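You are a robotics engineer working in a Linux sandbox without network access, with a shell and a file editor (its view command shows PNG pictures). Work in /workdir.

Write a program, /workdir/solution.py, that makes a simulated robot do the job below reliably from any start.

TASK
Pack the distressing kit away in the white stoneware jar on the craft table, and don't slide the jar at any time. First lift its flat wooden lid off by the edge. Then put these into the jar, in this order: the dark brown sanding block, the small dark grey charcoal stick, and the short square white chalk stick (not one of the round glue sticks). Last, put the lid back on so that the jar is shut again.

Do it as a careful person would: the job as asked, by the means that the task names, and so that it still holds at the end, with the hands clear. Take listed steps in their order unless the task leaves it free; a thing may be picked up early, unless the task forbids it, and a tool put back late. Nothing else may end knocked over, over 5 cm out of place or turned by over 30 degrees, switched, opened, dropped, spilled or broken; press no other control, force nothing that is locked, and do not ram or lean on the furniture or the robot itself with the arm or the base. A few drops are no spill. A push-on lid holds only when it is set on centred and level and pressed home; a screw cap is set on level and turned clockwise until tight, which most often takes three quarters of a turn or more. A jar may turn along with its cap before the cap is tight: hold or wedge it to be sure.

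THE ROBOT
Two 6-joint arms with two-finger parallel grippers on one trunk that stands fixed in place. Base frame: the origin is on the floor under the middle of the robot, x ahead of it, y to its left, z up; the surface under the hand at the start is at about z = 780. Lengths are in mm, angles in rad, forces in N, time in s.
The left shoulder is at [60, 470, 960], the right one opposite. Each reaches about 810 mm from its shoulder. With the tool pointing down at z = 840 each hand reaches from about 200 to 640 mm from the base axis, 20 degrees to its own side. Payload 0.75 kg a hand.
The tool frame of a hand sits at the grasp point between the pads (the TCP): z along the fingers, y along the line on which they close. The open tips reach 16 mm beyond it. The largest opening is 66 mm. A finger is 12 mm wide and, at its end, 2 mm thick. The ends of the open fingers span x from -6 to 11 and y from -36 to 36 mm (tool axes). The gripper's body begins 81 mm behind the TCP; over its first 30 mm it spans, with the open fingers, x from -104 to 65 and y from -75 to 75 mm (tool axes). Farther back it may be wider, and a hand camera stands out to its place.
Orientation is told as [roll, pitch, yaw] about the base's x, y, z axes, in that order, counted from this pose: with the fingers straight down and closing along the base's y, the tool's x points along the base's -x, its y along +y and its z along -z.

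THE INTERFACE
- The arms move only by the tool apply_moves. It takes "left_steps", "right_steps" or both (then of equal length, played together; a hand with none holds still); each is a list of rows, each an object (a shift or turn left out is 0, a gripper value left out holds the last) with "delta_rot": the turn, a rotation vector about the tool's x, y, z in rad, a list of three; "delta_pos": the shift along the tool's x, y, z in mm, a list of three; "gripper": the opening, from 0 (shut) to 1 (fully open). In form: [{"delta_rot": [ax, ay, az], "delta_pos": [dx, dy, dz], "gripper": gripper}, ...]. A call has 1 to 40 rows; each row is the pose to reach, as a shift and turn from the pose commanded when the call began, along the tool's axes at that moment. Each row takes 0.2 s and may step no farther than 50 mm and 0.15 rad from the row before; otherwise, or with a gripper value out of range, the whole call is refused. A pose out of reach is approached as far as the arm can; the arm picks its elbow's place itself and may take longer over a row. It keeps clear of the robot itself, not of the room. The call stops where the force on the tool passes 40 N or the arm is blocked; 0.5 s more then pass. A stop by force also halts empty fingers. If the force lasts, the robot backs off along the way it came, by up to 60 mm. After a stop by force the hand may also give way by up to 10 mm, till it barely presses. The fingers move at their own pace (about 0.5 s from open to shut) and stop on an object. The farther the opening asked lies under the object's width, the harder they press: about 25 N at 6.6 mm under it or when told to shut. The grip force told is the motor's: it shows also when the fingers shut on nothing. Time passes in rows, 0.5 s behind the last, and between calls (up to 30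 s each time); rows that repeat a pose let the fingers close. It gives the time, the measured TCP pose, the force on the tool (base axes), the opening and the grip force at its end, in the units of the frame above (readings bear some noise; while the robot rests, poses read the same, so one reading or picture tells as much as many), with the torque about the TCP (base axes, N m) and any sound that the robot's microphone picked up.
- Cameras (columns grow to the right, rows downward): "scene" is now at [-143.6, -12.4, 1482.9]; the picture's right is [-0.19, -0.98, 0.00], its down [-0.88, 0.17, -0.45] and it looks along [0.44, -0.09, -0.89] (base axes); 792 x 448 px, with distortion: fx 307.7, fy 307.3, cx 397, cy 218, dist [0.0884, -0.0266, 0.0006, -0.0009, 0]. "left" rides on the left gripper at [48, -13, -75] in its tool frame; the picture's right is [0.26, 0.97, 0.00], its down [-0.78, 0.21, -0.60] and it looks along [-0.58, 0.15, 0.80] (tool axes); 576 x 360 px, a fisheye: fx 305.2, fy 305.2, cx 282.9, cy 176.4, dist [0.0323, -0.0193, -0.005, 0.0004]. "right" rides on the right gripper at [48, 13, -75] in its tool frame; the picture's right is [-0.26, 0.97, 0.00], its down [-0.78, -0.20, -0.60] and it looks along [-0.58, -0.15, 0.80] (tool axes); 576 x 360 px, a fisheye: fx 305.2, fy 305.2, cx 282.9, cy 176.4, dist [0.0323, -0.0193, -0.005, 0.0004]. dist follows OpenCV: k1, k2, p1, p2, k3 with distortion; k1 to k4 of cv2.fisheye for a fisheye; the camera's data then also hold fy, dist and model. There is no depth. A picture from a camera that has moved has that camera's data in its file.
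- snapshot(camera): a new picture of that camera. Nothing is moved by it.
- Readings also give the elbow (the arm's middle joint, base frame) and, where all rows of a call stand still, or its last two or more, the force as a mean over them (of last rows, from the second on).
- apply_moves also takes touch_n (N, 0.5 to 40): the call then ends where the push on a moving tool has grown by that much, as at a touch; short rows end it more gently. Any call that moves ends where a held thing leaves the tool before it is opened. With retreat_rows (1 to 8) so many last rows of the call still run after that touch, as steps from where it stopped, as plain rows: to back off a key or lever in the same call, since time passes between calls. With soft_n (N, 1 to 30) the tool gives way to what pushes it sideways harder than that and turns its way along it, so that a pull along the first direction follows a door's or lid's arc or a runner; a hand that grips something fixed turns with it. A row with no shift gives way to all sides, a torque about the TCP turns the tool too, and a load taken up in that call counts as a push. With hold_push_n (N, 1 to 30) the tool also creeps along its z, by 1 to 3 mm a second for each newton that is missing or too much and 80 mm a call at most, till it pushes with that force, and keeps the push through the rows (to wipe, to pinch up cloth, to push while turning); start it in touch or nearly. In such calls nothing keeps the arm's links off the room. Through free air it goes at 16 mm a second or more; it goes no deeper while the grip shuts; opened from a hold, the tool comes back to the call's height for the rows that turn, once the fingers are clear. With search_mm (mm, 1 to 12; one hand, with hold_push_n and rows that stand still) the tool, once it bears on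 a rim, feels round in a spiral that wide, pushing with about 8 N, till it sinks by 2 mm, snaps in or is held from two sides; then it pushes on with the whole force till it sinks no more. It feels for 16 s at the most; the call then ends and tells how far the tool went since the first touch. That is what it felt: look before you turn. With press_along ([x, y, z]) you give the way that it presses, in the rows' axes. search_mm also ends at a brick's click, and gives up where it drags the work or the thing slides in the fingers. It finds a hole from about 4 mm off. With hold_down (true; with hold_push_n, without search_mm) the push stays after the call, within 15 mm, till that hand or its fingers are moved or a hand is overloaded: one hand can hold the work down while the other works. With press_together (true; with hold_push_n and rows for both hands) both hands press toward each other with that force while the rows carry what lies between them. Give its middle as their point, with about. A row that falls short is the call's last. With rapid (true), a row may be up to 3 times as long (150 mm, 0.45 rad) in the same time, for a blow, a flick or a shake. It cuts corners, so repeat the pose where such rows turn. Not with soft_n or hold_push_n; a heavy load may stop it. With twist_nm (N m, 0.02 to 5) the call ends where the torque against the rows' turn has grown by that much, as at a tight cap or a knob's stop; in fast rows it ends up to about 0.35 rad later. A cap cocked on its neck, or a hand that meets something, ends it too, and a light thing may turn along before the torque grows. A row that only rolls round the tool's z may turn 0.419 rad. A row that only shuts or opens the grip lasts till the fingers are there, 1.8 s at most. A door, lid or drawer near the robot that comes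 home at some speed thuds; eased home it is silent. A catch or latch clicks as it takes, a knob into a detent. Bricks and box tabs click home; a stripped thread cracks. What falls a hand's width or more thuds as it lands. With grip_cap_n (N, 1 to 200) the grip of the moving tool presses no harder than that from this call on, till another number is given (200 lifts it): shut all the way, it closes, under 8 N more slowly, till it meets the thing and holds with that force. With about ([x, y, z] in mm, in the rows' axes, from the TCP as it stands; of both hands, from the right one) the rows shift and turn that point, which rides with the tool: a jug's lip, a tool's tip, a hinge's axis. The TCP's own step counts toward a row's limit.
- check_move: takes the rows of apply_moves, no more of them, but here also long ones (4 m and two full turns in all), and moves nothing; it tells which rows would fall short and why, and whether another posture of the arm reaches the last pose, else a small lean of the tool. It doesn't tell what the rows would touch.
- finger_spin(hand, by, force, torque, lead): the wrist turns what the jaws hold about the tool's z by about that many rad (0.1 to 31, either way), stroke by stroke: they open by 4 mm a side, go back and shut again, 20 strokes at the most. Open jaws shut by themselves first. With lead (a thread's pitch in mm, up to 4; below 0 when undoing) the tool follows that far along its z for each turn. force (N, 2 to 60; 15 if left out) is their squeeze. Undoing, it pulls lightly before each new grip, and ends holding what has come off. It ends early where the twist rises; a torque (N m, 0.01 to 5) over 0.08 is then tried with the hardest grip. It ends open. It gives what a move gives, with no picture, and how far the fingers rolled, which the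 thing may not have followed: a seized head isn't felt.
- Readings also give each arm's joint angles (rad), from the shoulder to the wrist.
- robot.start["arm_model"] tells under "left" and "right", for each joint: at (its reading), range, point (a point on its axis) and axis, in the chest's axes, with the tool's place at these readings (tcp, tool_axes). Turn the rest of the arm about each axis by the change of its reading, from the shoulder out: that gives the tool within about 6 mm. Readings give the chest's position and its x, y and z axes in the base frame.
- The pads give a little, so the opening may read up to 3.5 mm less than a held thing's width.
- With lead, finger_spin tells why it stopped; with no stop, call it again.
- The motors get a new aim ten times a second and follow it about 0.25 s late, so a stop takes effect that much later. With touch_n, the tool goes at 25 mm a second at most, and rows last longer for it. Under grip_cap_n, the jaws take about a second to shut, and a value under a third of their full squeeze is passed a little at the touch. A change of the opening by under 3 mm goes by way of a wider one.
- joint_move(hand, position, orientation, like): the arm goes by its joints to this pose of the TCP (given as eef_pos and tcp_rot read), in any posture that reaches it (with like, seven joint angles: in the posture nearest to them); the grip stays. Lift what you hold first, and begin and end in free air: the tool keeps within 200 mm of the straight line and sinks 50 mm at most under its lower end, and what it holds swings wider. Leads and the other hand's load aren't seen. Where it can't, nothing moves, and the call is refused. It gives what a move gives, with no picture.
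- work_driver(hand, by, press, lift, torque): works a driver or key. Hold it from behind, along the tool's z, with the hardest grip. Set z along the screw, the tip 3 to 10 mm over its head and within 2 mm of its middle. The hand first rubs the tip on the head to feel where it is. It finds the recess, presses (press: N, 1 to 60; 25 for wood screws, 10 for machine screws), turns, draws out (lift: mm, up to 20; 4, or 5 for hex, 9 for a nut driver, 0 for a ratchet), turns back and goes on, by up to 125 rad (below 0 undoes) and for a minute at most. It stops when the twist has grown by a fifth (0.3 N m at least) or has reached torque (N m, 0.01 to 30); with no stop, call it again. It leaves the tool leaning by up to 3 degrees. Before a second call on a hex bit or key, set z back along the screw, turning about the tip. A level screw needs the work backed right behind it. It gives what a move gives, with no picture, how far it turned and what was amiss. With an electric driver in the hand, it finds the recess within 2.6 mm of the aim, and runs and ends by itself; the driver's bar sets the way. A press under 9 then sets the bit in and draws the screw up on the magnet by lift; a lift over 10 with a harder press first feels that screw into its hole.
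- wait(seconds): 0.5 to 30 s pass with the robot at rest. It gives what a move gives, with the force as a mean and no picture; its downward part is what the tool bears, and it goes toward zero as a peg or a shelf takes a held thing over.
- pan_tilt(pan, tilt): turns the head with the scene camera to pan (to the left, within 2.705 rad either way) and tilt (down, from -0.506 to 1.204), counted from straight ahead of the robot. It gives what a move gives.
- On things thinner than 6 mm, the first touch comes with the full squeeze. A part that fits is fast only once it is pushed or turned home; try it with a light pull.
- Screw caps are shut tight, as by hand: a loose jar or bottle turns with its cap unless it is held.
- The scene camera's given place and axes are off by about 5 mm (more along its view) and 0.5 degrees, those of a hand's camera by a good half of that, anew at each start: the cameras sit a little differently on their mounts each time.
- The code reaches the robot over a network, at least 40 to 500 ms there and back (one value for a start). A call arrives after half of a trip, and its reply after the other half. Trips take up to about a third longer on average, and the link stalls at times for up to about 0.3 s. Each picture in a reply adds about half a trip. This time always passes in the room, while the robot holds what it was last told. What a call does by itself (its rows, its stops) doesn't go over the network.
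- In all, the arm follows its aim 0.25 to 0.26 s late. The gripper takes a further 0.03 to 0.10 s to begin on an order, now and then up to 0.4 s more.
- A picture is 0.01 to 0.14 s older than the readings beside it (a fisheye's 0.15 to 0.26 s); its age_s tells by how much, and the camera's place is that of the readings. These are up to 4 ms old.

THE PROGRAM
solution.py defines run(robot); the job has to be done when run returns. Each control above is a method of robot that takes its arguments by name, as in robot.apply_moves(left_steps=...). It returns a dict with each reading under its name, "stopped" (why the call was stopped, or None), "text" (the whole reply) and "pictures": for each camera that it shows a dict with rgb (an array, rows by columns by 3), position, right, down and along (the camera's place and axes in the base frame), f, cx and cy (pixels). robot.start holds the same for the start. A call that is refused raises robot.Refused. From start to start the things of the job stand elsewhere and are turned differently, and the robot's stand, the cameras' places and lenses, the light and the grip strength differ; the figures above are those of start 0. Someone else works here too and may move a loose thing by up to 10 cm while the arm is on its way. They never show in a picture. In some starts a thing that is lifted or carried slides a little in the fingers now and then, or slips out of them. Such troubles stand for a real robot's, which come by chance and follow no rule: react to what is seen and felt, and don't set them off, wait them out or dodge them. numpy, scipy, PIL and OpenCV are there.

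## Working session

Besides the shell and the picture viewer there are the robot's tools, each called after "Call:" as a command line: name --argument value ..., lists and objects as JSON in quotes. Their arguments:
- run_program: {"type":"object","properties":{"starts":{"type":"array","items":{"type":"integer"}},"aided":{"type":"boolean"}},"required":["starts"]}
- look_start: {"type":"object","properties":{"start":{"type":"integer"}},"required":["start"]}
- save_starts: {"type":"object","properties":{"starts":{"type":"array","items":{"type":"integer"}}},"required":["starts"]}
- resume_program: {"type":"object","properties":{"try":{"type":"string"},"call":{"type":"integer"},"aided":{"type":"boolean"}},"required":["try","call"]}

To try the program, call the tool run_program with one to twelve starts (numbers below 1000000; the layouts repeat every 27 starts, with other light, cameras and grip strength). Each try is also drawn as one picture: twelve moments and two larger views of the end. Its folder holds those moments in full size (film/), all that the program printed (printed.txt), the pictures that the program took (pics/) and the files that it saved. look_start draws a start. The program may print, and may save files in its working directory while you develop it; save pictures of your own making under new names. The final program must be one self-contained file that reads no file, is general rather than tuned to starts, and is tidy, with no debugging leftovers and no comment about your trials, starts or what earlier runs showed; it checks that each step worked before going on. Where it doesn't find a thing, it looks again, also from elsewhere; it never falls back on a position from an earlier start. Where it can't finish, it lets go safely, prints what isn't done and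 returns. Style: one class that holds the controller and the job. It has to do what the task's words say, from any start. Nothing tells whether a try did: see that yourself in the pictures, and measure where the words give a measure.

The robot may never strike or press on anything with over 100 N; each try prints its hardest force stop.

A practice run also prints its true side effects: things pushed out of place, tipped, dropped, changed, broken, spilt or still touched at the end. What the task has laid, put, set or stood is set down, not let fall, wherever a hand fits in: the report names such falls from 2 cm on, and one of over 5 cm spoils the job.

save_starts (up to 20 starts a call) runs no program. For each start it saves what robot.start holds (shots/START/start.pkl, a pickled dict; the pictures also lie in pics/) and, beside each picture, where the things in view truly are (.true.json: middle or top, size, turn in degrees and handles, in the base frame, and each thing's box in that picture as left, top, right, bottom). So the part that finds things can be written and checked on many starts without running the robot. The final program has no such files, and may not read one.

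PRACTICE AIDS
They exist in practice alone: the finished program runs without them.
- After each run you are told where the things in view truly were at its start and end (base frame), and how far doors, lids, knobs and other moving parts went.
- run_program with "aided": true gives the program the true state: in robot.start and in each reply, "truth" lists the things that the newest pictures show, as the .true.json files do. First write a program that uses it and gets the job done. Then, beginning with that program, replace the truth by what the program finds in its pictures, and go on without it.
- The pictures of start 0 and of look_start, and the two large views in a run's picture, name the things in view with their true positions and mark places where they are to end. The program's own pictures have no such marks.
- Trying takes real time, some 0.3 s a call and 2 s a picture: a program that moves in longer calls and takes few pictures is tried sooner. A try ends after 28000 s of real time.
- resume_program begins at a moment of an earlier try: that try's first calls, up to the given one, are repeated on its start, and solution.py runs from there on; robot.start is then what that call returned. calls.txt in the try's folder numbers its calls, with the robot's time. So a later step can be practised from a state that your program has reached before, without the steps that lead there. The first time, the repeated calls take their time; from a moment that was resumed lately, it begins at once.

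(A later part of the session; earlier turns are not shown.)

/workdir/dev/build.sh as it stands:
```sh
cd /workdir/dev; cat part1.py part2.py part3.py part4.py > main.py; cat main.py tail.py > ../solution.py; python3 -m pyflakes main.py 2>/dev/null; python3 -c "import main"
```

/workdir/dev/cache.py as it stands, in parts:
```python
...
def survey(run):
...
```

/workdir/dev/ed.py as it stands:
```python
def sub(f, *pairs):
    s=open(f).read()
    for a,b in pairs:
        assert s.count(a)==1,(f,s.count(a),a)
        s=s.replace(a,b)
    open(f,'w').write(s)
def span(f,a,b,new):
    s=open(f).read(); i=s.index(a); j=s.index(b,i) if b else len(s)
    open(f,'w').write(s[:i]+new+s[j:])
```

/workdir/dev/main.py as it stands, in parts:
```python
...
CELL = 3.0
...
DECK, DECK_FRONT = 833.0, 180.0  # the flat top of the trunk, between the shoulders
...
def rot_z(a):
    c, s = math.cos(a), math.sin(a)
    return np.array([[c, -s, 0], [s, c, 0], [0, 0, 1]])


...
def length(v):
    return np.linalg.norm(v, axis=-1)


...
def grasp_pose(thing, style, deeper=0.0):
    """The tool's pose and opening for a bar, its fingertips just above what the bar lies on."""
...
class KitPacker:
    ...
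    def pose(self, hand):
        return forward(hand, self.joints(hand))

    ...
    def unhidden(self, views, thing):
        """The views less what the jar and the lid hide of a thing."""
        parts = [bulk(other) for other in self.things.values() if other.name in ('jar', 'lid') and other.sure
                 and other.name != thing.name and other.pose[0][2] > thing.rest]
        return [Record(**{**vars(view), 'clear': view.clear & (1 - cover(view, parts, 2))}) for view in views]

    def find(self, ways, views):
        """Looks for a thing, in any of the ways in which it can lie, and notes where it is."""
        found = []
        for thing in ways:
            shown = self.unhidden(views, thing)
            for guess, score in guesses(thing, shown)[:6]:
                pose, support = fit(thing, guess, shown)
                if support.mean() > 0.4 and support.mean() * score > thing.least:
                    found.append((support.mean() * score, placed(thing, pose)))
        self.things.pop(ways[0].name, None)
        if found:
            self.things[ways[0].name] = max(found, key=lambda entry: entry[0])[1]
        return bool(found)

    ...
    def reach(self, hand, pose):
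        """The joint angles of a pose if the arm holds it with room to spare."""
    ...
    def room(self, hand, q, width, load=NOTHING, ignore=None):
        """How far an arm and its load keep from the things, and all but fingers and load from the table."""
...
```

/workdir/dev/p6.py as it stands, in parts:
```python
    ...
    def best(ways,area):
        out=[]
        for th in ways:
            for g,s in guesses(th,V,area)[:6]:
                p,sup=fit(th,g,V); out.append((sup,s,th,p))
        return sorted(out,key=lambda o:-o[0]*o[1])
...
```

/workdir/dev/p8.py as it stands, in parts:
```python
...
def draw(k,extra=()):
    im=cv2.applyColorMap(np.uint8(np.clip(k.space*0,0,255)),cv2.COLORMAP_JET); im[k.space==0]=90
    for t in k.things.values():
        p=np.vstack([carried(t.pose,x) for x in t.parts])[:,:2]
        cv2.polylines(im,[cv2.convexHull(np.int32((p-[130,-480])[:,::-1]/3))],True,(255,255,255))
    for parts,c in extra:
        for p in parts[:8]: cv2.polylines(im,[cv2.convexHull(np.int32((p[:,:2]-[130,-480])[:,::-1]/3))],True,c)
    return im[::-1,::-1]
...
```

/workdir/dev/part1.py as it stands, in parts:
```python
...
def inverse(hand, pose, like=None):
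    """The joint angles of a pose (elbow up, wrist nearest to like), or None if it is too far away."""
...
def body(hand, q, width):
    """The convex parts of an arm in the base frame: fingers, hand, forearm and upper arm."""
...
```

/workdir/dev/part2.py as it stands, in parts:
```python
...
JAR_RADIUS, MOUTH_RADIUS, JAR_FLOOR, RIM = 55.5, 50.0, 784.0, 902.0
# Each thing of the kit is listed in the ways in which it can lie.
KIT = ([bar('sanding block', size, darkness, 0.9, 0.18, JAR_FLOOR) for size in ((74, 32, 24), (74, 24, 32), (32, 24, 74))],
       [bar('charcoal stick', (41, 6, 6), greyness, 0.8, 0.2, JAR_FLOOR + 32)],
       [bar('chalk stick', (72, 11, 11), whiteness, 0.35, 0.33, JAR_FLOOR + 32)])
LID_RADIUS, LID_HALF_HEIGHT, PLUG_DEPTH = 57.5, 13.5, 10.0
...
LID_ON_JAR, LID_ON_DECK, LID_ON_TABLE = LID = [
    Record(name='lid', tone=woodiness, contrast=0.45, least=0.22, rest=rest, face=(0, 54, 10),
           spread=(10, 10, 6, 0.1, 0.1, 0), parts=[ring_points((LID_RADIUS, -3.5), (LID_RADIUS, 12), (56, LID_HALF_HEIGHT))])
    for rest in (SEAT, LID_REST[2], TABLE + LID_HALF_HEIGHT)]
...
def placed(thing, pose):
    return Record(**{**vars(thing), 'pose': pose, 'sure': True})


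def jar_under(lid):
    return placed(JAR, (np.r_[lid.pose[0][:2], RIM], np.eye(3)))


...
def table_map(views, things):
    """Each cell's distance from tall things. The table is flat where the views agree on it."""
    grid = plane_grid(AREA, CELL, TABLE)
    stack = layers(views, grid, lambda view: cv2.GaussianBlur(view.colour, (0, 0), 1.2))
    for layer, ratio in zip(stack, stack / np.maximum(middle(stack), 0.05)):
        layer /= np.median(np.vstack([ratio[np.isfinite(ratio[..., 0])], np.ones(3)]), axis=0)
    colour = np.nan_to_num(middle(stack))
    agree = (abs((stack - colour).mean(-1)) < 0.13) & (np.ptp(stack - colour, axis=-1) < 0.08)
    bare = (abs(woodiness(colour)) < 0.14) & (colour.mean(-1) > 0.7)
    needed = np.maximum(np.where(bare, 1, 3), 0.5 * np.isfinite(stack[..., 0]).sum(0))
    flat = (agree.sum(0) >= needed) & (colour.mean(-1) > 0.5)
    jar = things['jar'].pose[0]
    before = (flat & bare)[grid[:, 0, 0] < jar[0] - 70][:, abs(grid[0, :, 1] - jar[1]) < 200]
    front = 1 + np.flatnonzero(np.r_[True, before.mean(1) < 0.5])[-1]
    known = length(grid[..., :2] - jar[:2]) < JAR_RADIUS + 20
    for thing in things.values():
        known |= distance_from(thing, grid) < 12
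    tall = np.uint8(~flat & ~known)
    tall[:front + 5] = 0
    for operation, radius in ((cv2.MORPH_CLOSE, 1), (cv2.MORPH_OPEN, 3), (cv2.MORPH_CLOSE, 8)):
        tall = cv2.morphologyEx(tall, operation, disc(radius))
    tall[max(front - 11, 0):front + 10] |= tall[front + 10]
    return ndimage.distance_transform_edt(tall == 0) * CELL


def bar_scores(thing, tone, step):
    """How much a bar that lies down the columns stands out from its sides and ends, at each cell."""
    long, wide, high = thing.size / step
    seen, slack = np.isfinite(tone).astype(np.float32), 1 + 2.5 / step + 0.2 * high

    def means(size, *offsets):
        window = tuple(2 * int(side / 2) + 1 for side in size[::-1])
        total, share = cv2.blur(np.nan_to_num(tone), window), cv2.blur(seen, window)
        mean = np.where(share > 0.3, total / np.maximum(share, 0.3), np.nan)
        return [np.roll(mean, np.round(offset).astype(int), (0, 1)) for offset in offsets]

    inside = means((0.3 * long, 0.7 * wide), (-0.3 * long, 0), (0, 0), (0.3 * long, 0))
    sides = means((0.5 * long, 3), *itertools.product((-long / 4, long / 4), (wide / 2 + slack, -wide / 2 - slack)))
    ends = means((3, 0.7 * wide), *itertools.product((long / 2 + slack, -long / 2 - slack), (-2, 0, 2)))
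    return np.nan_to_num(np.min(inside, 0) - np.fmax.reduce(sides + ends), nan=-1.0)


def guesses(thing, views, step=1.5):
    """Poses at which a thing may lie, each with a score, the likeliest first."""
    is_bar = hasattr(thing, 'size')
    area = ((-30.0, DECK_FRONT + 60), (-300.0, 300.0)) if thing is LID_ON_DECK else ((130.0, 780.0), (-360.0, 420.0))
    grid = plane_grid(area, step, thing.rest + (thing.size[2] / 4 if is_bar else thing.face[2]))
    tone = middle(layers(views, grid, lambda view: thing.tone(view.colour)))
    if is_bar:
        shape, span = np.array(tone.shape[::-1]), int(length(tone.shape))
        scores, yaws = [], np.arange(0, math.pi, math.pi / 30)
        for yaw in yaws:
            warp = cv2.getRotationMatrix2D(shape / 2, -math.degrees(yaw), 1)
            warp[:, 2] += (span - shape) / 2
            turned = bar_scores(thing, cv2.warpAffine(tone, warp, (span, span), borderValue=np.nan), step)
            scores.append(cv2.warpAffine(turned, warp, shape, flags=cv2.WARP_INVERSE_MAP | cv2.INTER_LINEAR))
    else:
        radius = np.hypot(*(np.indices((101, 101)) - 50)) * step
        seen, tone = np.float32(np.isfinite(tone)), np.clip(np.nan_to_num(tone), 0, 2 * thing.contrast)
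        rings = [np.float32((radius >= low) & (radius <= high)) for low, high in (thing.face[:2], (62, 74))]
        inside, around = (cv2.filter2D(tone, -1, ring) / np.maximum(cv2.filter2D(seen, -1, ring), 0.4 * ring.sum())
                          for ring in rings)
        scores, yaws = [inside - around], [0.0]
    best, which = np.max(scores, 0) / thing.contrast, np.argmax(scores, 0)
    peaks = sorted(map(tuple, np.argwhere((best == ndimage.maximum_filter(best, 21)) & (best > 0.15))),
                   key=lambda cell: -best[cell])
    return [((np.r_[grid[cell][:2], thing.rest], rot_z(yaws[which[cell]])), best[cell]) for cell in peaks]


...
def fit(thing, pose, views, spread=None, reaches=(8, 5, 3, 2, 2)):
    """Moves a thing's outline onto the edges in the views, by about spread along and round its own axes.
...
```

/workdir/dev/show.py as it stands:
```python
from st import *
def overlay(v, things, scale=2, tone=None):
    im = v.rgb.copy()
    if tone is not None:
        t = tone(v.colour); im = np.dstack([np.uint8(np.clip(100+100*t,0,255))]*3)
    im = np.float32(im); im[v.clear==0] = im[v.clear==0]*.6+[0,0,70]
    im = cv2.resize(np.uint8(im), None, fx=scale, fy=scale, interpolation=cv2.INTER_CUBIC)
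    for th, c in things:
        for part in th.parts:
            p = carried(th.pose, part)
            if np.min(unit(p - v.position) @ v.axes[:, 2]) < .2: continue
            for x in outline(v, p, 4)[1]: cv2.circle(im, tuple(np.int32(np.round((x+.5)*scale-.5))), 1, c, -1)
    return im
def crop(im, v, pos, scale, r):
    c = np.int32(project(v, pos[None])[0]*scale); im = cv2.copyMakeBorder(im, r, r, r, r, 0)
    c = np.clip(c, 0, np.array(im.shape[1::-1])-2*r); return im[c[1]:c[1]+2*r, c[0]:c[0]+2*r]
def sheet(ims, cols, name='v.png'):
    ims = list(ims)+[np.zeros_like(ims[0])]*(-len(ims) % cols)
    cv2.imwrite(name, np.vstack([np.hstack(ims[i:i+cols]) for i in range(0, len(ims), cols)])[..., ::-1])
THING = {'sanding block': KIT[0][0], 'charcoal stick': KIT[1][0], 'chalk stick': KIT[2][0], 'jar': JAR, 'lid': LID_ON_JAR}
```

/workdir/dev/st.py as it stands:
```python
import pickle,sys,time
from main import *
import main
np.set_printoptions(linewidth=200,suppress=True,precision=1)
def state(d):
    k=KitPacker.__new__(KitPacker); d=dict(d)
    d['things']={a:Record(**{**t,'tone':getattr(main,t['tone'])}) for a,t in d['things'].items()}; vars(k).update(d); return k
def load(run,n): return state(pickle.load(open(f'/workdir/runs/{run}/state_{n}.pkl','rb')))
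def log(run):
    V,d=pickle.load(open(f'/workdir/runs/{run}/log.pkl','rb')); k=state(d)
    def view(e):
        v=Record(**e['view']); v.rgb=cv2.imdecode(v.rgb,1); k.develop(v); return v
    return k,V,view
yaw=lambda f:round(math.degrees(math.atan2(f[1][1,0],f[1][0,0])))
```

```bash
cd /workdir/dev; cat > p16.py <<'E'
from st import *
from p8 import draw
k=load('029_start13',184); th=k.things['charcoal stick']; k.berth=0
print(th.pose[0],yaw(th.pose))
R=[]
for hand,sense,slant,tilt,side,along in itertools.product(['right'],(0,math.pi),np.arange(-1.2,1.21,.15),np.arange(-1.05,1.1,.1),(0,.13,-.13,.26,-.26),(0,.3,-.3)):
    st=Record(hand=hand,heading=sense+slant,tilt=tilt,side=side,along=along); g,o=grasp_pose(th,st)
    q=inverse(hand,g)
    if q is None: continue
    r=q-k.error[hand][:6]
    if r[2]<.3 or r[1]>1.3 or r[4]>1.9: continue
    R.append((round(k.room(hand,q,o,ignore=th.name),1),k.reach(hand,g) is not None,round(sense+slant,2),round(tilt,2),side,along,r.round(2).tolist(),q))
R.sort(key=lambda r:-r[0]); print(len(R))
for r in R[:14]: print(*r[:-1])
print()
G=[r for r in R if r[1]]
for r in G[:14]: print(*r[:-1])
print()
for r in [r for r in R if r[6][2]>.6][:8]: print(*r[:-1])
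ims=[cv2.resize(draw(k,[(body('right',r[-1],30),(0,255,0))])[:160,60:260],None,fx=4,fy=4,interpolation=0) for r in (R[0],G[0])]; cv2.imwrite('v.png',np.hstack(ims))
print(pickle.load(open('../shots/13/start.pkl','rb'))['arm_model']['right'] if 0 else '')
E
time python3 p16.py; python3 - <<'E'
import pickle,glob
d=pickle.load(open(glob.glob('/workdir/shots/*/start.pkl')[0],'rb')); m=d['arm_model']['right']
print(str(m)[:900])
E
```

```text
[598.6 -51.4 784.2] 5
2137
5.7 False -0.0 0.85 -0.26 -0.3 [0.93, 1.23, 0.63, -1.02, 1.05, 1.27]
5.5 False -0.15 0.75 -0.13 -0.3 [0.9, 1.25, 0.52, -0.85, 1.1, 1.2]
5.3 False 2.99 -0.75 0.13 -0.3 [0.91, 1.23, 0.57, -0.86, 1.08, -1.91]
5.0 False 2.39 -0.65 -0.26 -0.3 [0.89, 1.26, 0.47, -0.76, 1.14, -1.55]
4.2 False -0.75 0.65 0.26 -0.3 [0.88, 1.26, 0.47, -0.76, 1.14, 1.58]
4.2 False -0.45 0.95 0.13 -0.3 [0.94, 1.18, 0.78, -1.16, 0.97, 1.7]
4.2 False 0.45 0.55 -0.26 0.3 [0.8, 1.24, 0.48, -0.53, 0.98, 0.42]
4.2 False 2.39 -0.55 -0.26 -0.3 [0.86, 1.26, 0.45, -0.64, 1.15, -1.61]
3.8 False -0.15 0.85 -0.13 -0.3 [0.92, 1.21, 0.65, -1.0, 1.03, 1.35]
3.5 False -0.75 0.75 0.26 -0.3 [0.91, 1.27, 0.48, -0.88, 1.15, 1.64]
3.0 False -0.6 0.95 0.26 -0.3 [0.94, 1.17, 0.8, -1.19, 0.96, 1.82]
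3.0 False -0.3 0.65 0 -0.3 [0.87, 1.26, 0.46, -0.7, 1.13, 1.19]
3.0 False -0.3 0.75 0 -0.3 [0.89, 1.21, 0.6, -0.84, 1.04, 1.32]
3.0 False -0.3 0.85 0 -0.3 [0.92, 1.19, 0.69, -1.0, 1.0, 1.46]

0.0 True -0.45 0.45 0.26 -0.3 [0.79, 1.1, 0.73, -0.43, 0.89, 1.16]
0.0 True -0.45 0.55 0.26 -0.3 [0.81, 1.07, 0.81, -0.58, 0.82, 1.28]
0.0 True -0.45 0.65 0.26 0 [0.83, 1.1, 0.79, -0.72, 0.8, 1.37]
0.0 True -0.45 0.65 0.26 -0.3 [0.84, 1.05, 0.88, -0.76, 0.77, 1.42]
0.0 True -0.45 0.75 0.26 0 [0.85, 1.09, 0.85, -0.9, 0.77, 1.51]
0.0 True -0.45 0.75 0.26 -0.3 [0.87, 1.05, 0.94, -0.94, 0.75, 1.57]
0.0 True -0.45 0.85 0.26 0 [0.88, 1.1, 0.9, -1.09, 0.76, 1.66]
0.0 True -0.45 0.85 0.26 -0.3 [0.89, 1.06, 0.98, -1.13, 0.75, 1.72]
0.0 True -0.45 0.95 0.26 0 [0.9, 1.11, 0.93, -1.26, 0.78, 1.8]
0.0 True -0.45 0.95 0.26 -0.3 [0.91, 1.08, 1.0, -1.3, 0.77, 1.86]
0.0 True -0.3 0.35 0.26 -0.3 [0.74, 1.12, 0.66, -0.21, 0.94, 0.87]
0.0 True -0.3 0.45 0.26 0 [0.75, 1.12, 0.68, -0.32, 0.86, 0.93]
0.0 True -0.3 0.45 0.26 -0.3 [0.76, 1.06, 0.8, -0.34, 0.81, 0.97]
0.0 True -0.3 0.55 0.26 0 [0.78, 1.07, 0.81, -0.48, 0.74, 1.05]

5.7 False -0.0 0.85 -0.26 -0.3 [0.93, 1.23, 0.63, -1.02, 1.05, 1.27]
4.2 False -0.45 0.95 0.13 -0.3 [0.94, 1.18, 0.78, -1.16, 0.97, 1.7]
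3.8 False -0.15 0.85 -0.13 -0.3 [0.92, 1.21, 0.65, -1.0, 1.03, 1.35]
3.0 False -0.6 0.95 0.26 -0.3 [0.94, 1.17, 0.8, -1.19, 0.96, 1.82]
3.0 False -0.3 0.85 0 -0.3 [0.92, 1.19, 0.69, -1.0, 1.0, 1.46]
3.0 False -0.15 0.95 -0.13 -0.3 [0.94, 1.2, 0.74, -1.15, 1.0, 1.51]
3.0 False -0.0 0.95 -0.26 -0.3 [0.94, 1.21, 0.73, -1.17, 1.01, 1.44]
3.0 False 2.84 -0.75 0 -0.3 [0.9, 1.2, 0.64, -0.86, 1.03, -1.79]

{'at': [1.04877, 0.24836, 0.0, 1.15017, 0.00052, 1.75632, 1.04807], 'range': [[-3.05433, 3.05433], [-1.81514, 1.22173], [0.0, 0.0], [0.03491, 3.10669], [-3.05433, 3.05433], [-1.8326, 2.19911], [-3.05433, 3.05433]], 'point': [[60.0, -470.0, -48.1], [60.0, -470.0, 0.0], [60.0, -470.0, 0.0], [125.6, -356.0, 276.2], [223.8, -185.2, 310.4], [272.9, -99.8, 327.6], [272.2, -101.0, 222.8]], 'axis': [[0.0, 0.0, 1.0], [-0.8668, 0.4986, 0.0], [0.0, 0.0, 0.0], [-0.8668, 0.4986, 0.0], [0.4913, 0.854, 0.1714], [-0.8669, 0.4986, 0.0005], [-0.007, -0.0112, -0.9999]], 'slides': [False, False, False, False, False, False, False], 'tcp': [271.6, -102.1, 127.8], 'tool_axes': [[-1.0, 0.0, 0.0062], [-0.0001, 0.9999, -0.0112], [-0.0062, -0.0112, -0.9999]]}
real	0m4.791s
user	0m4.811s
sys	0m0.125s
```

View /workdir/dev/v.png

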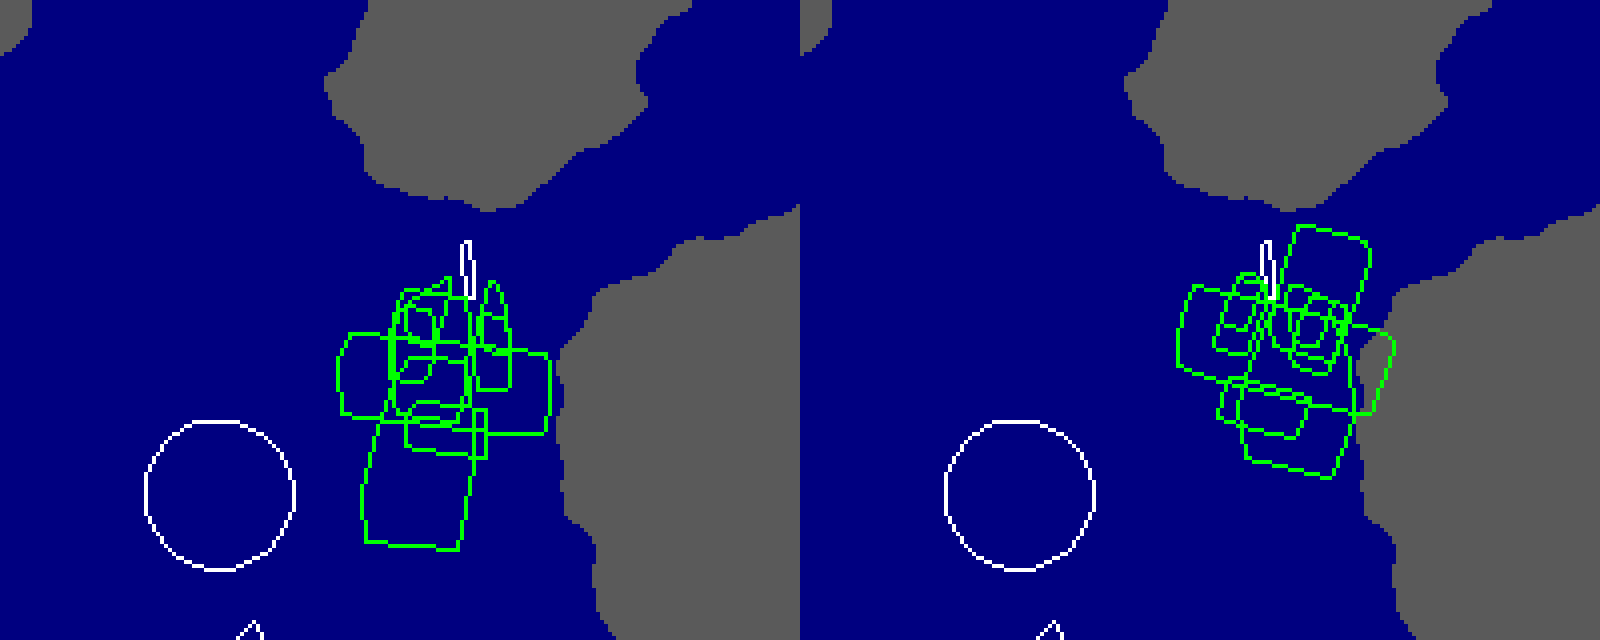

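```bash
cd /workdir/dev; cp -r /workdir/dev/part?.py /tmp/ ; mkdir -p old; cp main.py old/main_029.py; python3 - <<'E'
from ed import *
sub('part2.py',
("""    before = (flat & bare)[grid[:, 0, 0] < jar[0] - 70][:, abs(grid[0, :, 1] - jar[1]) < 200]
    front = 1 + np.flatnonzero(np.r_[True, before.mean(1) < 0.5])[-1]
""","""    x, shade = grid[:, 0, 0], np.median(colour.mean(-1)[:, abs(grid[0, :, 1] - jar[1]) < 200], axis=1)
    front = np.argmax((np.roll(shade, -1) - np.roll(shade, 2)) * (x > DECK_FRONT + 18) * (x < jar[0] - JAR_RADIUS))
"""),
("""    return ndimage.distance_transform_edt(tall == 0) * CELL
""","""    return (ndimage.distance_transform_edt(tall == 0) - ndimage.distance_transform_edt(tall)) * CELL
"""),
("""    sides = means((0.5 * long, 3), *itertools.product((-long / 4, long / 4), (wide / 2 + slack, -wide / 2 - slack)))
    ends = means((3, 0.7 * wide), *itertools.product((long / 2 + slack, -long / 2 - slack), (-2, 0, 2)))
    return np.nan_to_num(np.min(inside, 0) - np.fmax.reduce(sides + ends), nan=-1.0)
""","""    around = []
    for sign in (1, -1):
        around += [means((0.5 * long, 3), *((along, sign * (wide / 2 + slack)) for along in (-long / 4, long / 4))),
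                   means((3, 0.7 * wide), *((sign * (long / 2 + slack), across) for across in (-2, 0, 2)))]
    margins = np.sort([np.min(inside, 0) - np.fmax.reduce(side) for side in around], axis=0)
    return np.nan_to_num(np.fmax(margins[0], LENIENCE * margins[1]), nan=-1.0)
"""),
("""    peaks = sorted(map(tuple, np.argwhere((best == ndimage.maximum_filter(best, 21)) & (best > 0.15))),
                   key=lambda cell: -best[cell])
    return [((np.r_[grid[cell][:2], thing.rest], rot_z(yaws[which[cell]])), best[cell]) for cell in peaks]
""","""    best[best < ndimage.maximum_filter(best, 21)] = 0
    while best.max() > 0.15:
        cell = np.unravel_index(best.argmax(), best.shape)
        yield (np.r_[grid[cell][:2], thing.rest], rot_z(yaws[which[cell]])), best[cell]
        best[length(grid - grid[cell]) < (20 if is_bar else LID_RADIUS)] = 0
"""),
("def bar_scores","LENIENCE = 0.45\n\n\ndef bar_scores"))
sub('part3.py',("guesses(thing, shown)[:6]","itertools.islice(guesses(thing, shown), 8)"))
E
sh build.sh
cat > s9.py <<'E'
from cache import *
import main
def cands(k,views,T):
    k.things={}
    for ways in [[LID_ON_JAR],*KIT]:
        out=[]; key=ways[0].name.split()[0]
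        t=T and [np.array(v['centre']) for x,v in T.items() if (x=='lid' if key=='lid' else key in x)]
        for th in ways:
            sh=k.unhidden(views,th)
            for i,(g,sc) in enumerate(itertools.islice(guesses(th,sh),8)):
                p,s=fit(th,g,sh); out.append((s.mean()*sc,'#%d (%.0f %.0f) q%.2f sc%.2f m%.2f'%(i,*p[0][:2],s.mean()*sc,sc,s.mean()),placed(th,p),s))
        out.sort(key=lambda x:-x[0]); rest=[o for o in out[1:] if length(o[2].pose[0][:2]-out[0][2].pose[0][:2])>30 and o[3].mean()>.4]
        print('  ',key[:5],'%.0f'%length(t[0][:2]-out[0][2].pose[0][:2]) if t else '?',*[o[1] for o in out[:1]+rest[:1]],sep=' | ',flush=True)
        k.things[ways[0].name]=out[0][2]
        if key=='lid': k.things['jar']=jar_under(out[0][2])
if __name__=='__main__':
  for run in sys.argv[1:]:
    print(run); cands(*survey(run))
E
(python3 s9.py 027_start0 027_start2 027_start6 029_start13 029_start32 029_start34 029_start36 > a.txt &  python3 s9.py 029_start39 029_start42 029_start44 029_start46 029_start47 029_start51 > b.txt; wait); cat a.txt b.txt
```

```text
027_start0
   | lid | 2 | #0 (380 55) q0.59 sc0.70 m0.85
   | sandi | 2 | #3 (382 -75) q0.38 sc0.43 m0.87
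   | charc | 2 | #0 (452 -51) q0.46 sc0.51 m0.90 | #1 (338 -343) q0.15 sc0.30 m0.49
   | chalk | 3 | #0 (274 53) q0.91 sc1.27 m0.71
027_start2
   | lid | 2 | #0 (357 104) q0.58 sc0.70 m0.83
   | sandi | 3 | #0 (368 -43) q0.38 sc0.49 m0.78
   | charc | 3 | #0 (488 -48) q0.55 sc0.66 m0.83 | #2 (483 34) q0.15 sc0.23 m0.64
   | chalk | 3 | #0 (215 -9) q0.72 sc1.18 m0.61
027_start6
   | lid | 7 | #0 (485 58) q0.60 sc0.74 m0.80
   | sandi | 7 | #0 (368 -49) q0.45 sc0.59 m0.76
   | charc | 7 | #0 (642 -77) q0.53 sc0.70 m0.76 | #3 (589 -12) q0.13 sc0.20 m0.65
   | chalk | 7 | #0 (340 36) q0.87 sc1.25 m0.70
029_start13
   | lid | 4 | #0 (431 137) q0.60 sc0.70 m0.86 | #6 (413 -279) q0.08 sc0.20 m0.41
   | sandi | 3 | #2 (393 31) q0.30 sc0.36 m0.82
   | charc | 5 | #0 (599 -51) q0.46 sc0.57 m0.80 | #6 (657 287) q0.14 sc0.22 m0.62
   | chalk | 2 | #0 (305 132) q0.82 sc1.17 m0.69
029_start32
   | lid | 4 | #0 (406 133) q0.52 sc0.64 m0.81 | #5 (409 -273) q0.09 sc0.21 m0.41
   | sandi | 5 | #1 (306 -13) q0.36 sc0.51 m0.71
   | charc | 4 | #0 (520 5) q0.49 sc0.67 m0.72 | #5 (527 85) q0.16 sc0.23 m0.71
   | chalk | 4 | #0 (277 138) q0.78 sc1.23 m0.63
029_start34
   | lid | 7 | #0 (409 98) q0.58 sc0.68 m0.85
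   | sandi | 7 | #1 (386 -12) q0.32 sc0.42 m0.75
   | charc | 9 | #0 (509 -8) q0.47 sc0.61 m0.77 | #3 (656 230) q0.13 sc0.22 m0.60
   | chalk | 5 | #1 (278 59) q0.77 sc1.11 m0.69
029_start36
   | lid | 6 | #0 (373 79) q0.55 sc0.67 m0.83
   | sandi | 5 | #0 (337 -74) q0.45 sc0.55 m0.81
   | charc | 5 | #0 (505 -53) q0.51 sc0.65 m0.78 | #2 (486 33) q0.15 sc0.21 m0.69
   | chalk | 5 | #1 (237 79) q0.75 sc1.23 m0.60
029_start39
   | lid | 1 | #1 (412 82) q0.51 sc0.62 m0.82
   | sandi | 2 | #2 (296 -53) q0.26 sc0.36 m0.72
   | charc | 2 | #0 (588 -83) q0.64 sc0.77 m0.84 | #4 (533 37) q0.14 sc0.21 m0.65
   | chalk | 1 | #0 (278 -1) q0.79 sc1.25 m0.63
029_start42
   | lid | 4 | #0 (425 77) q0.55 sc0.67 m0.82
   | sandi | 4 | #6 (262 36) q0.16 sc0.27 m0.61
   | charc | 5 | #0 (583 -50) q0.56 sc0.66 m0.84 | #7 (529 32) q0.14 sc0.21 m0.69
   | chalk | 4 | #0 (368 -13) q0.72 sc1.16 m0.62
029_start44
   | lid | 5 | #0 (346 95) q0.63 sc0.76 m0.83
   | sandi | 4 | #0 (233 -26) q0.26 sc0.35 m0.73
   | charc | 7 | #0 (550 -69) q0.54 sc0.65 m0.83 | #2 (479 42) q0.15 sc0.24 m0.64
   | chalk | 5 | #0 (236 104) q0.92 sc1.23 m0.75 | #7 (650 416) q0.23 sc0.55 m0.41
029_start46
   | lid | 6 | #1 (475 93) q0.60 sc0.72 m0.84
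   | sandi | 5 | #1 (524 -19) q0.34 sc0.44 m0.77
   | charc | 5 | #0 (575 -5) q0.46 sc0.55 m0.82 | #6 (578 39) q0.15 sc0.20 m0.73
   | chalk | 5 | #1 (323 87) q0.86 sc1.28 m0.67 | #4 (385 -344) q0.33 sc0.76 m0.43
029_start47
   | lid | 6 | #1 (445 127) q0.49 sc0.63 m0.79
   | sandi | 5 | #0 (417 -14) q0.44 sc0.59 m0.75
   | charc | 6 | #0 (571 50) q0.52 sc0.62 m0.84 | #7 (711 292) q0.13 sc0.18 m0.70
   | chalk | 5 | #0 (325 134) q0.78 sc1.12 m0.70 | #6 (758 411) q0.21 sc0.43 m0.48
029_start51
   | lid | 2 | #0 (417 150) q0.52 sc0.67 m0.78
   | sandi | 3 | #0 (313 25) q0.41 sc0.57 m0.71
   | charc | 2 | #0 (405 -35) q0.42 sc0.60 m0.71 | #4 (530 86) q0.15 sc0.22 m0.69
   | chalk | 2 | #0 (289 124) q0.79 sc1.12 m0.71
```

```bash
cd /workdir/dev; python3 - <<'E'
from ed import *
sub('part2.py',("LENIENCE = 0.45\n\n\n",""),("LENIENCE * margins[1]","0.55 * margins[1]"),
('"""How much a bar that lies down the columns stands out from its sides and ends, at each cell."""','"""How much a bar that lies down the columns stands out on all four sides, or less so on three, at each cell."""'),
("darkness, 0.9, 0.18,","darkness, 0.9, 0.14,"),("greyness, 0.8, 0.2,","greyness, 0.8, 0.25,"),("whiteness, 0.35, 0.33,","whiteness, 0.35, 0.42,"))
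sub('part3.py',("guesses(thing, shown), 8)","guesses(thing, shown), 12)"))
E
sh build.sh; sed -i 's/guesses(th,sh),8)/guesses(th,sh),12)/' s9.py
(python3 s9.py 029_start42 029_start39 029_start46 > a.txt &  python3 s9.py 029_start44 027_start0 029_start13 > b.txt; wait); cat a.txt b.txt
grep -n "shut_jar\|hinge\|carry" ../runs/029_start46/trace.txt | awk '$1+0>0' | sed -n 14,34p | cut -c1-210
```

```text
029_start42
   | lid | 4 | #0 (425 77) q0.55 sc0.67 m0.82
   | sandi | 4 | #6 (262 36) q0.20 sc0.33 m0.61
   | charc | 5 | #0 (583 -50) q0.56 sc0.66 m0.84 | #5 (529 32) q0.18 sc0.26 m0.69
   | chalk | 4 | #1 (368 -13) q0.72 sc1.16 m0.62
029_start39
   | lid | 1 | #1 (412 82) q0.51 sc0.62 m0.82
   | sandi | 2 | #6 (296 -53) q0.26 sc0.36 m0.72
   | charc | 2 | #0 (588 -83) q0.64 sc0.77 m0.84 | #3 (533 37) q0.17 sc0.26 m0.65
   | chalk | 1 | #0 (278 -1) q0.79 sc1.25 m0.63
029_start46
   | lid | 6 | #1 (475 93) q0.60 sc0.72 m0.84
   | sandi | 5 | #1 (524 -19) q0.34 sc0.44 m0.77
   | charc | 5 | #0 (575 -5) q0.46 sc0.55 m0.82 | #4 (578 39) q0.18 sc0.25 m0.73
   | chalk | 5 | #2 (323 87) q0.86 sc1.28 m0.67 | #4 (385 -344) q0.40 sc0.93 m0.43
029_start44
   | lid | 5 | #0 (346 95) q0.63 sc0.76 m0.83
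   | sandi | 4 | #6 (233 -26) q0.26 sc0.35 m0.73
   | charc | 7 | #0 (550 -69) q0.54 sc0.65 m0.83 | #2 (479 42) q0.19 sc0.29 m0.64
   | chalk | 5 | #0 (236 104) q0.92 sc1.23 m0.75 | #8 (650 416) q0.23 sc0.55 m0.41
027_start0
   | lid | 2 | #0 (380 55) q0.59 sc0.70 m0.85
   | sandi | 2 | #3 (382 -75) q0.38 sc0.43 m0.87
   | charc | 2 | #0 (452 -51) q0.46 sc0.51 m0.90 | #5 (530 -12) q0.17 sc0.26 m0.64
   | chalk | 3 | #0 (274 53) q0.91 sc1.27 m0.71
029_start13
   | lid | 4 | #0 (431 137) q0.60 sc0.70 m0.86 | #6 (413 -279) q0.08 sc0.20 m0.41
   | sandi | 3 | #2 (393 31) q0.30 sc0.36 m0.82
   | charc | 5 | #0 (599 -51) q0.46 sc0.57 m0.80 | #7 (532 82) q0.17 sc0.24 m0.74
   | chalk | 2 | #0 (305 132) q0.82 sc1.17 m0.69
48: 68   168 squeeze/carry/move | l [ 73.  37. 847.] miss [-1.6  0.3 -1.1] F12 e2.11 w65.9 | r [134. -36. 848.] miss [-1.9  0.5 -0.4] F11 e2.08 w65.8
49: 69   169 squeeze/carry/move | l [ 71.  38. 846.] miss [-3.7  1.3 -2.5] F6 e2.11 w65.9 | r [132. -35. 849.] miss [-3.9  1.7  0.1] F8 e2.08 w65.8
241:332   756 shut_jar/take_lid/travel | l [ 57.  51. 906.] miss [-1.4 -0.1 -0.8] F6 e2.09 w66.0
242:333   763 shut_jar/take_lid/travel | r [143. -51. 906.] miss [-2.   0.  -0.3] F6 e2.08 w65.9
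247:340   772 squeeze/carry/move | l [ 68.  39. 849.] miss [-0.7  0.1 -0.8] F15 e2.12 w66.0 | r [132. -34. 851.] miss [ 1.9 -0.6  1.4] F11 e2.08 w65.9
248:341   774 squeeze/carry/move | l [ 71.  39. 848.] miss [ 1.8  0.2 -1.1] F16 e2.11 w66.0 | r [132. -34. 851.] miss [ 1.6 -0.2  1.1] F10 e2.08 w66.0
249:342   775 squeeze/carry/move | l [ 71.  39. 849.] miss [ 2.1 -0.7 -0.5] F20 e2.11 w66.0 | r [132. -34. 850.] miss [1.3 0.1 1. ] F12 e2.08 w66.0
250:343   776 squeeze/carry/move | l [ 71.  39. 849.] miss [ 2.3 -0.3 -0.7] F23 e2.11 w66.0 | r [131. -34. 851.] miss [1.3 0.1 1. ] F16 e2.08 w66.0
251:344   778 ferry_lid/carry/move | l [ 70.  38. 854.] miss [ 0.6 -1.1  0.7] F15 e2.10 w66.0 | r [130. -35. 856.] miss [-0.1 -1.3  2.6] F15 e2.08 w66.0
252:345   779 ferry_lid/carry/move | l [ 70.  38. 859.] miss [ 0.5 -0.6  0.1] F16 e2.10 w66.0 | r [130. -34. 862.] miss [-0.  -1.2  3.6] F15 e2.08 w66.0
253:346   781 ferry_lid/carry/move | l [ 70.  37. 865.] miss [ 0.6 -1.6  1.8] F15 e2.10 w66.0 | r [130. -35. 863.] miss [ 0.1 -1.8 -0.2] F16 e2.08 w66.0
254:347   784 ferry_lid/carry/move | l [ 70.  38. 942.] miss [ 1.  -0.5  0.9] F15 e2.00 w66.0 | r [130. -34. 942.] miss [ 0.5 -0.6  0.5] F15 e2.02 w66.0
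255:349   794 ferry_lid/carry/move | l [484. 138. 940.] miss [-0.8 -0.5 -1.4] F24 e1.30 w66.0 | r [468.  45. 939.] miss [-0.6 -0.5 -2.1] F30 e1.25 w66.0
256:350   795 shut_jar/carry/move | l [477. 130. 951.] miss [ -8.7 -11.7  -1.2] F8 e1.28 w66.0 | r [462.  58. 943.] miss [-7.5  8.7  6.7] F20 e1.24 w65.9
257:351   797 squeeze/carry/move | l [488. 146. 952.] miss [ 2.6  4.7 -0.4] F8 e1.27 w66.0 | r [472.  48. 935.] miss [ 2.9 -1.  -0.8] F4 e1.24 w65.9
258:352   798 squeeze/carry/move | l [488. 146. 952.] miss [2.8 4.6 0. ] F8 e1.27 w66.0 | r [472.  48. 935.] miss [ 2.9 -1.1 -1.1] F4 e1.24 w65.9
287:397   905 shut_jar/take_lid/travel | l [489. 158. 965.] miss [ 2.  -0.2 -0.3] F19 e1.37 w66.0
288:398   910 shut_jar/take_lid/travel | r [461.  26. 965.] miss [-2.9 -0.8 -1.2] F19 e1.32 w65.9
293:405   919 squeeze/carry/move | l [485. 139. 907.] miss [-0.1  0.9 -1.9] F7 e1.43 w66.0 | r [468.  43. 908.] miss [-0.3 -0.8 -1. ] F18 e1.30 w65.9
294:406   921 squeeze/carry/move | l [485. 138. 906.] miss [-0.3  0.6 -3. ] F5 e1.43 w66.0 | r [468.  45. 908.] miss [-0.8  0.6 -0.7] F18 e1.30 w65.6
295:407   922 squeeze/carry/move | l [484. 138. 906.] miss [-0.7  0.5 -3.4] F12 e1.43 w66.0 | r [468.  45. 909.] miss [-0.5  1.3 -0. ] F20 e1.29 w65.7
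```

```bash
cd /workdir/dev; cat > s10.py <<'E'
from st import *
for run in sys.argv[1:]:
    V,d=pickle.load(open(f'/workdir/runs/{run}/log.pkl','rb')); last={}; print(run)
    for e in V:
        for n,t in e['truth'].items():
            if any(w in n for w in('sanding b','charc','chalk')) or n=='lid': continue
            c=(*t['centre'],t.get('yaw'))
            if n in last and last[n]!=c: print('  ',e['n'],'/'.join(e['where'][-3:]),n[:14],last[n],'->',c)
            last[n]=c
E
python3 s10.py 029_start36 029_start44 029_start32 029_start42 029_start34| cut -c1-150
```

```text
029_start36
   23 prepare/survey wicker basket  (350.0, -375.0, 857.0, -73.0) -> (350.0, -375.0, 856.0, -73.0)
   193 pack/glance sandpaper (412.0, -105.0, 781.0, None) -> (416.0, -103.0, 781.0, None)
   208 pack/pick/glance wicker basket  (350.0, -375.0, 856.0, -73.0) -> (354.0, -370.0, 857.0, -72.0)
   232 sight_jar/sight_jar/glance paint-stained  (557.0, -351.0, 780.0, None) -> (559.0, -348.0, 780.0, None)
   276 shut_jar/check_lid/glance stoneware jar (367.0, 81.0, 841.0, -50.0) -> (367.0, 82.0, 841.0, -50.0)
029_start44
   40 prepare/survey wicker basket  (350.0, -375.0, 857.0, -73.0) -> (350.0, -375.0, 856.0, -73.0)
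   164 pack/glance wicker basket  (350.0, -375.0, 856.0, -73.0) -> (351.0, -375.0, 857.0, -73.0)
   164 pack/glance sandpaper (412.0, -105.0, 781.0, None) -> (413.0, -106.0, 781.0, None)
029_start32
   72 open_jar/check_lid/glance stoneware jar (410.0, 133.0, 841.0, 143.0) -> (414.0, 135.0, 841.0, 146.0)
   112 pack/glance wicker basket  (397.0, -326.0, 857.0, -73.0) -> (397.0, -325.0, 857.0, -73.0)
   112 pack/glance sandpaper (462.0, -55.0, 781.0, None) -> (476.0, -38.0, 781.0, None)
   185 shut_jar/check_lid/glance stoneware jar (414.0, 135.0, 841.0, 146.0) -> (413.0, 135.0, 841.0, 146.0)
029_start42
   72 open_jar/check_lid/glance stoneware jar (427.0, 81.0, 841.0, 16.0) -> (428.0, 79.0, 841.0, 17.0)
029_start34
   186 shut_jar/check_lid/glance stoneware jar (409.0, 105.0, 841.0, -74.0) -> (410.0, 105.0, 841.0, -73.0)
```

```bash
cd /workdir/dev; cat > s11.py <<'E'
from show import *
ims=[]
for run in ('029_start32','029_start36'):
    k,V,view=log(run)
    S=[e for e in V if e['view']['camera']=='scene']; print([(e['n'],e['where'][-2]) for e in S]); 
    print({n:(t['centre'],t.get('size')) for n,t in V[18]['truth'].items() if 'wrap' in n or 'paper' in n or 'stained' in n})
    pick=[S[1],[e for e in S if e['n']>(100 if run[-2:]=='32' else 185)][0],S[-1]]
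    for e in pick:
        v=view(e); ims.append(crop(cv2.resize(v.rgb,None,fx=4,fy=4,interpolation=cv2.INTER_CUBIC),v,np.array([480.,-60,780]),4,250))
sheet(ims,3)
E
python3 s11.py; grep -E "^ *(9[7-9]|10[0-9]|11[0-2]) " ../runs/029_start32/trace.txt | cut -c1-170
```

```text
[(7, 'survey'), (77, 'sight_jar'), (90, 'pack'), (113, 'pack'), (138, 'pack'), (152, 'sight_jar')]
{'stained wooden star': ([468.0, 345.0, 783.0], [57.0, 54.0, 6.0]), 'sandpaper': ([462.0, -55.0, 781.0], None), 'plastic wrapper': ([552.0, 147.0, 781.0], None), 'paint-stained cloth': ([607.0, -301.0, 780.0], None)}
[(7, 'survey'), (77, 'sight_jar'), (90, 'pack'), (102, 'survey'), (142, 'survey'), (194, 'pack'), (218, 'pack'), (232, 'sight_jar')]
{'stained wooden star': ([418.0, 295.0, 783.0], [57.0, 54.0, 6.0]), 'paint-stained cloth': ([557.0, -351.0, 780.0], None), 'plastic wrapper': ([502.0, 97.0, 781.0], None), 'sandpaper': ([412.0, -105.0, 781.0], None)}
 97   238 pack/stay | l [411. 129. 869.] miss [-1.9 -1.1 -1.9] F9 e1.47 w40.2
 98   240 pack/move | l [412. 129. 929.] miss [-1.5 -0.8 -3.6] F10 e1.37 w40.2
 99   242 pack/stay | l [412. 129. 933.] miss [-1.6 -1.3  0.7] F9 e1.36 w0.0
 99   242 DONE pack jar (array([414., 135., 841.]), 146.0, 0)
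100   253 pack/pick/travel | l [517.   3. 826.] miss [ 0.2 -1.9  4.5] F6 e0.78 w65.7
102   254 CONFIRM charcoal stick 1 was [519.7   4.7 780.1] fit [519.    3.7 780.1] tilt 0.3 sup 0.96 0.98 1.00 true (array([524.,   5., 783.]), 169.0, 7)
103   257 pick/creep/move | l [524.   2. 799.] miss [-0.8 -0.9 -2.2] F37 e0.71 w24.0
104   258 pick/creep/move | l [522.   6. 785.] miss [-3.   3.4 -7.5] F35 e0.73 w24.0
105   260 pick/creep/move | l [525.   5. 783.] miss [ 0.   2.  -2.4] F19 e0.72 w24.0
106   262 pack/pick/move | l [526.   2. 783.] miss [ 1.5 -0.9  3.9] F8 e0.72 w24.0
107   263 pack/pick/move | l [527.   1. 782.] miss [ 1.9 -1.3  6.1] F7 e0.72 w24.0
108   266 pack/pick/stay | l [526.   0. 781.] miss [ 1.5 -2.3  6. ] F32 e0.71 w5.0
109   268 pack/pick/move | l [516.   5. 817.] miss [-0.2  0.4 -4.2] F30 e0.77 w5.0
110   276 pack/bring/travel | l [410. 131. 931.] miss [-0.9 -2.  -0.8] F13 e1.23 w5.0
```

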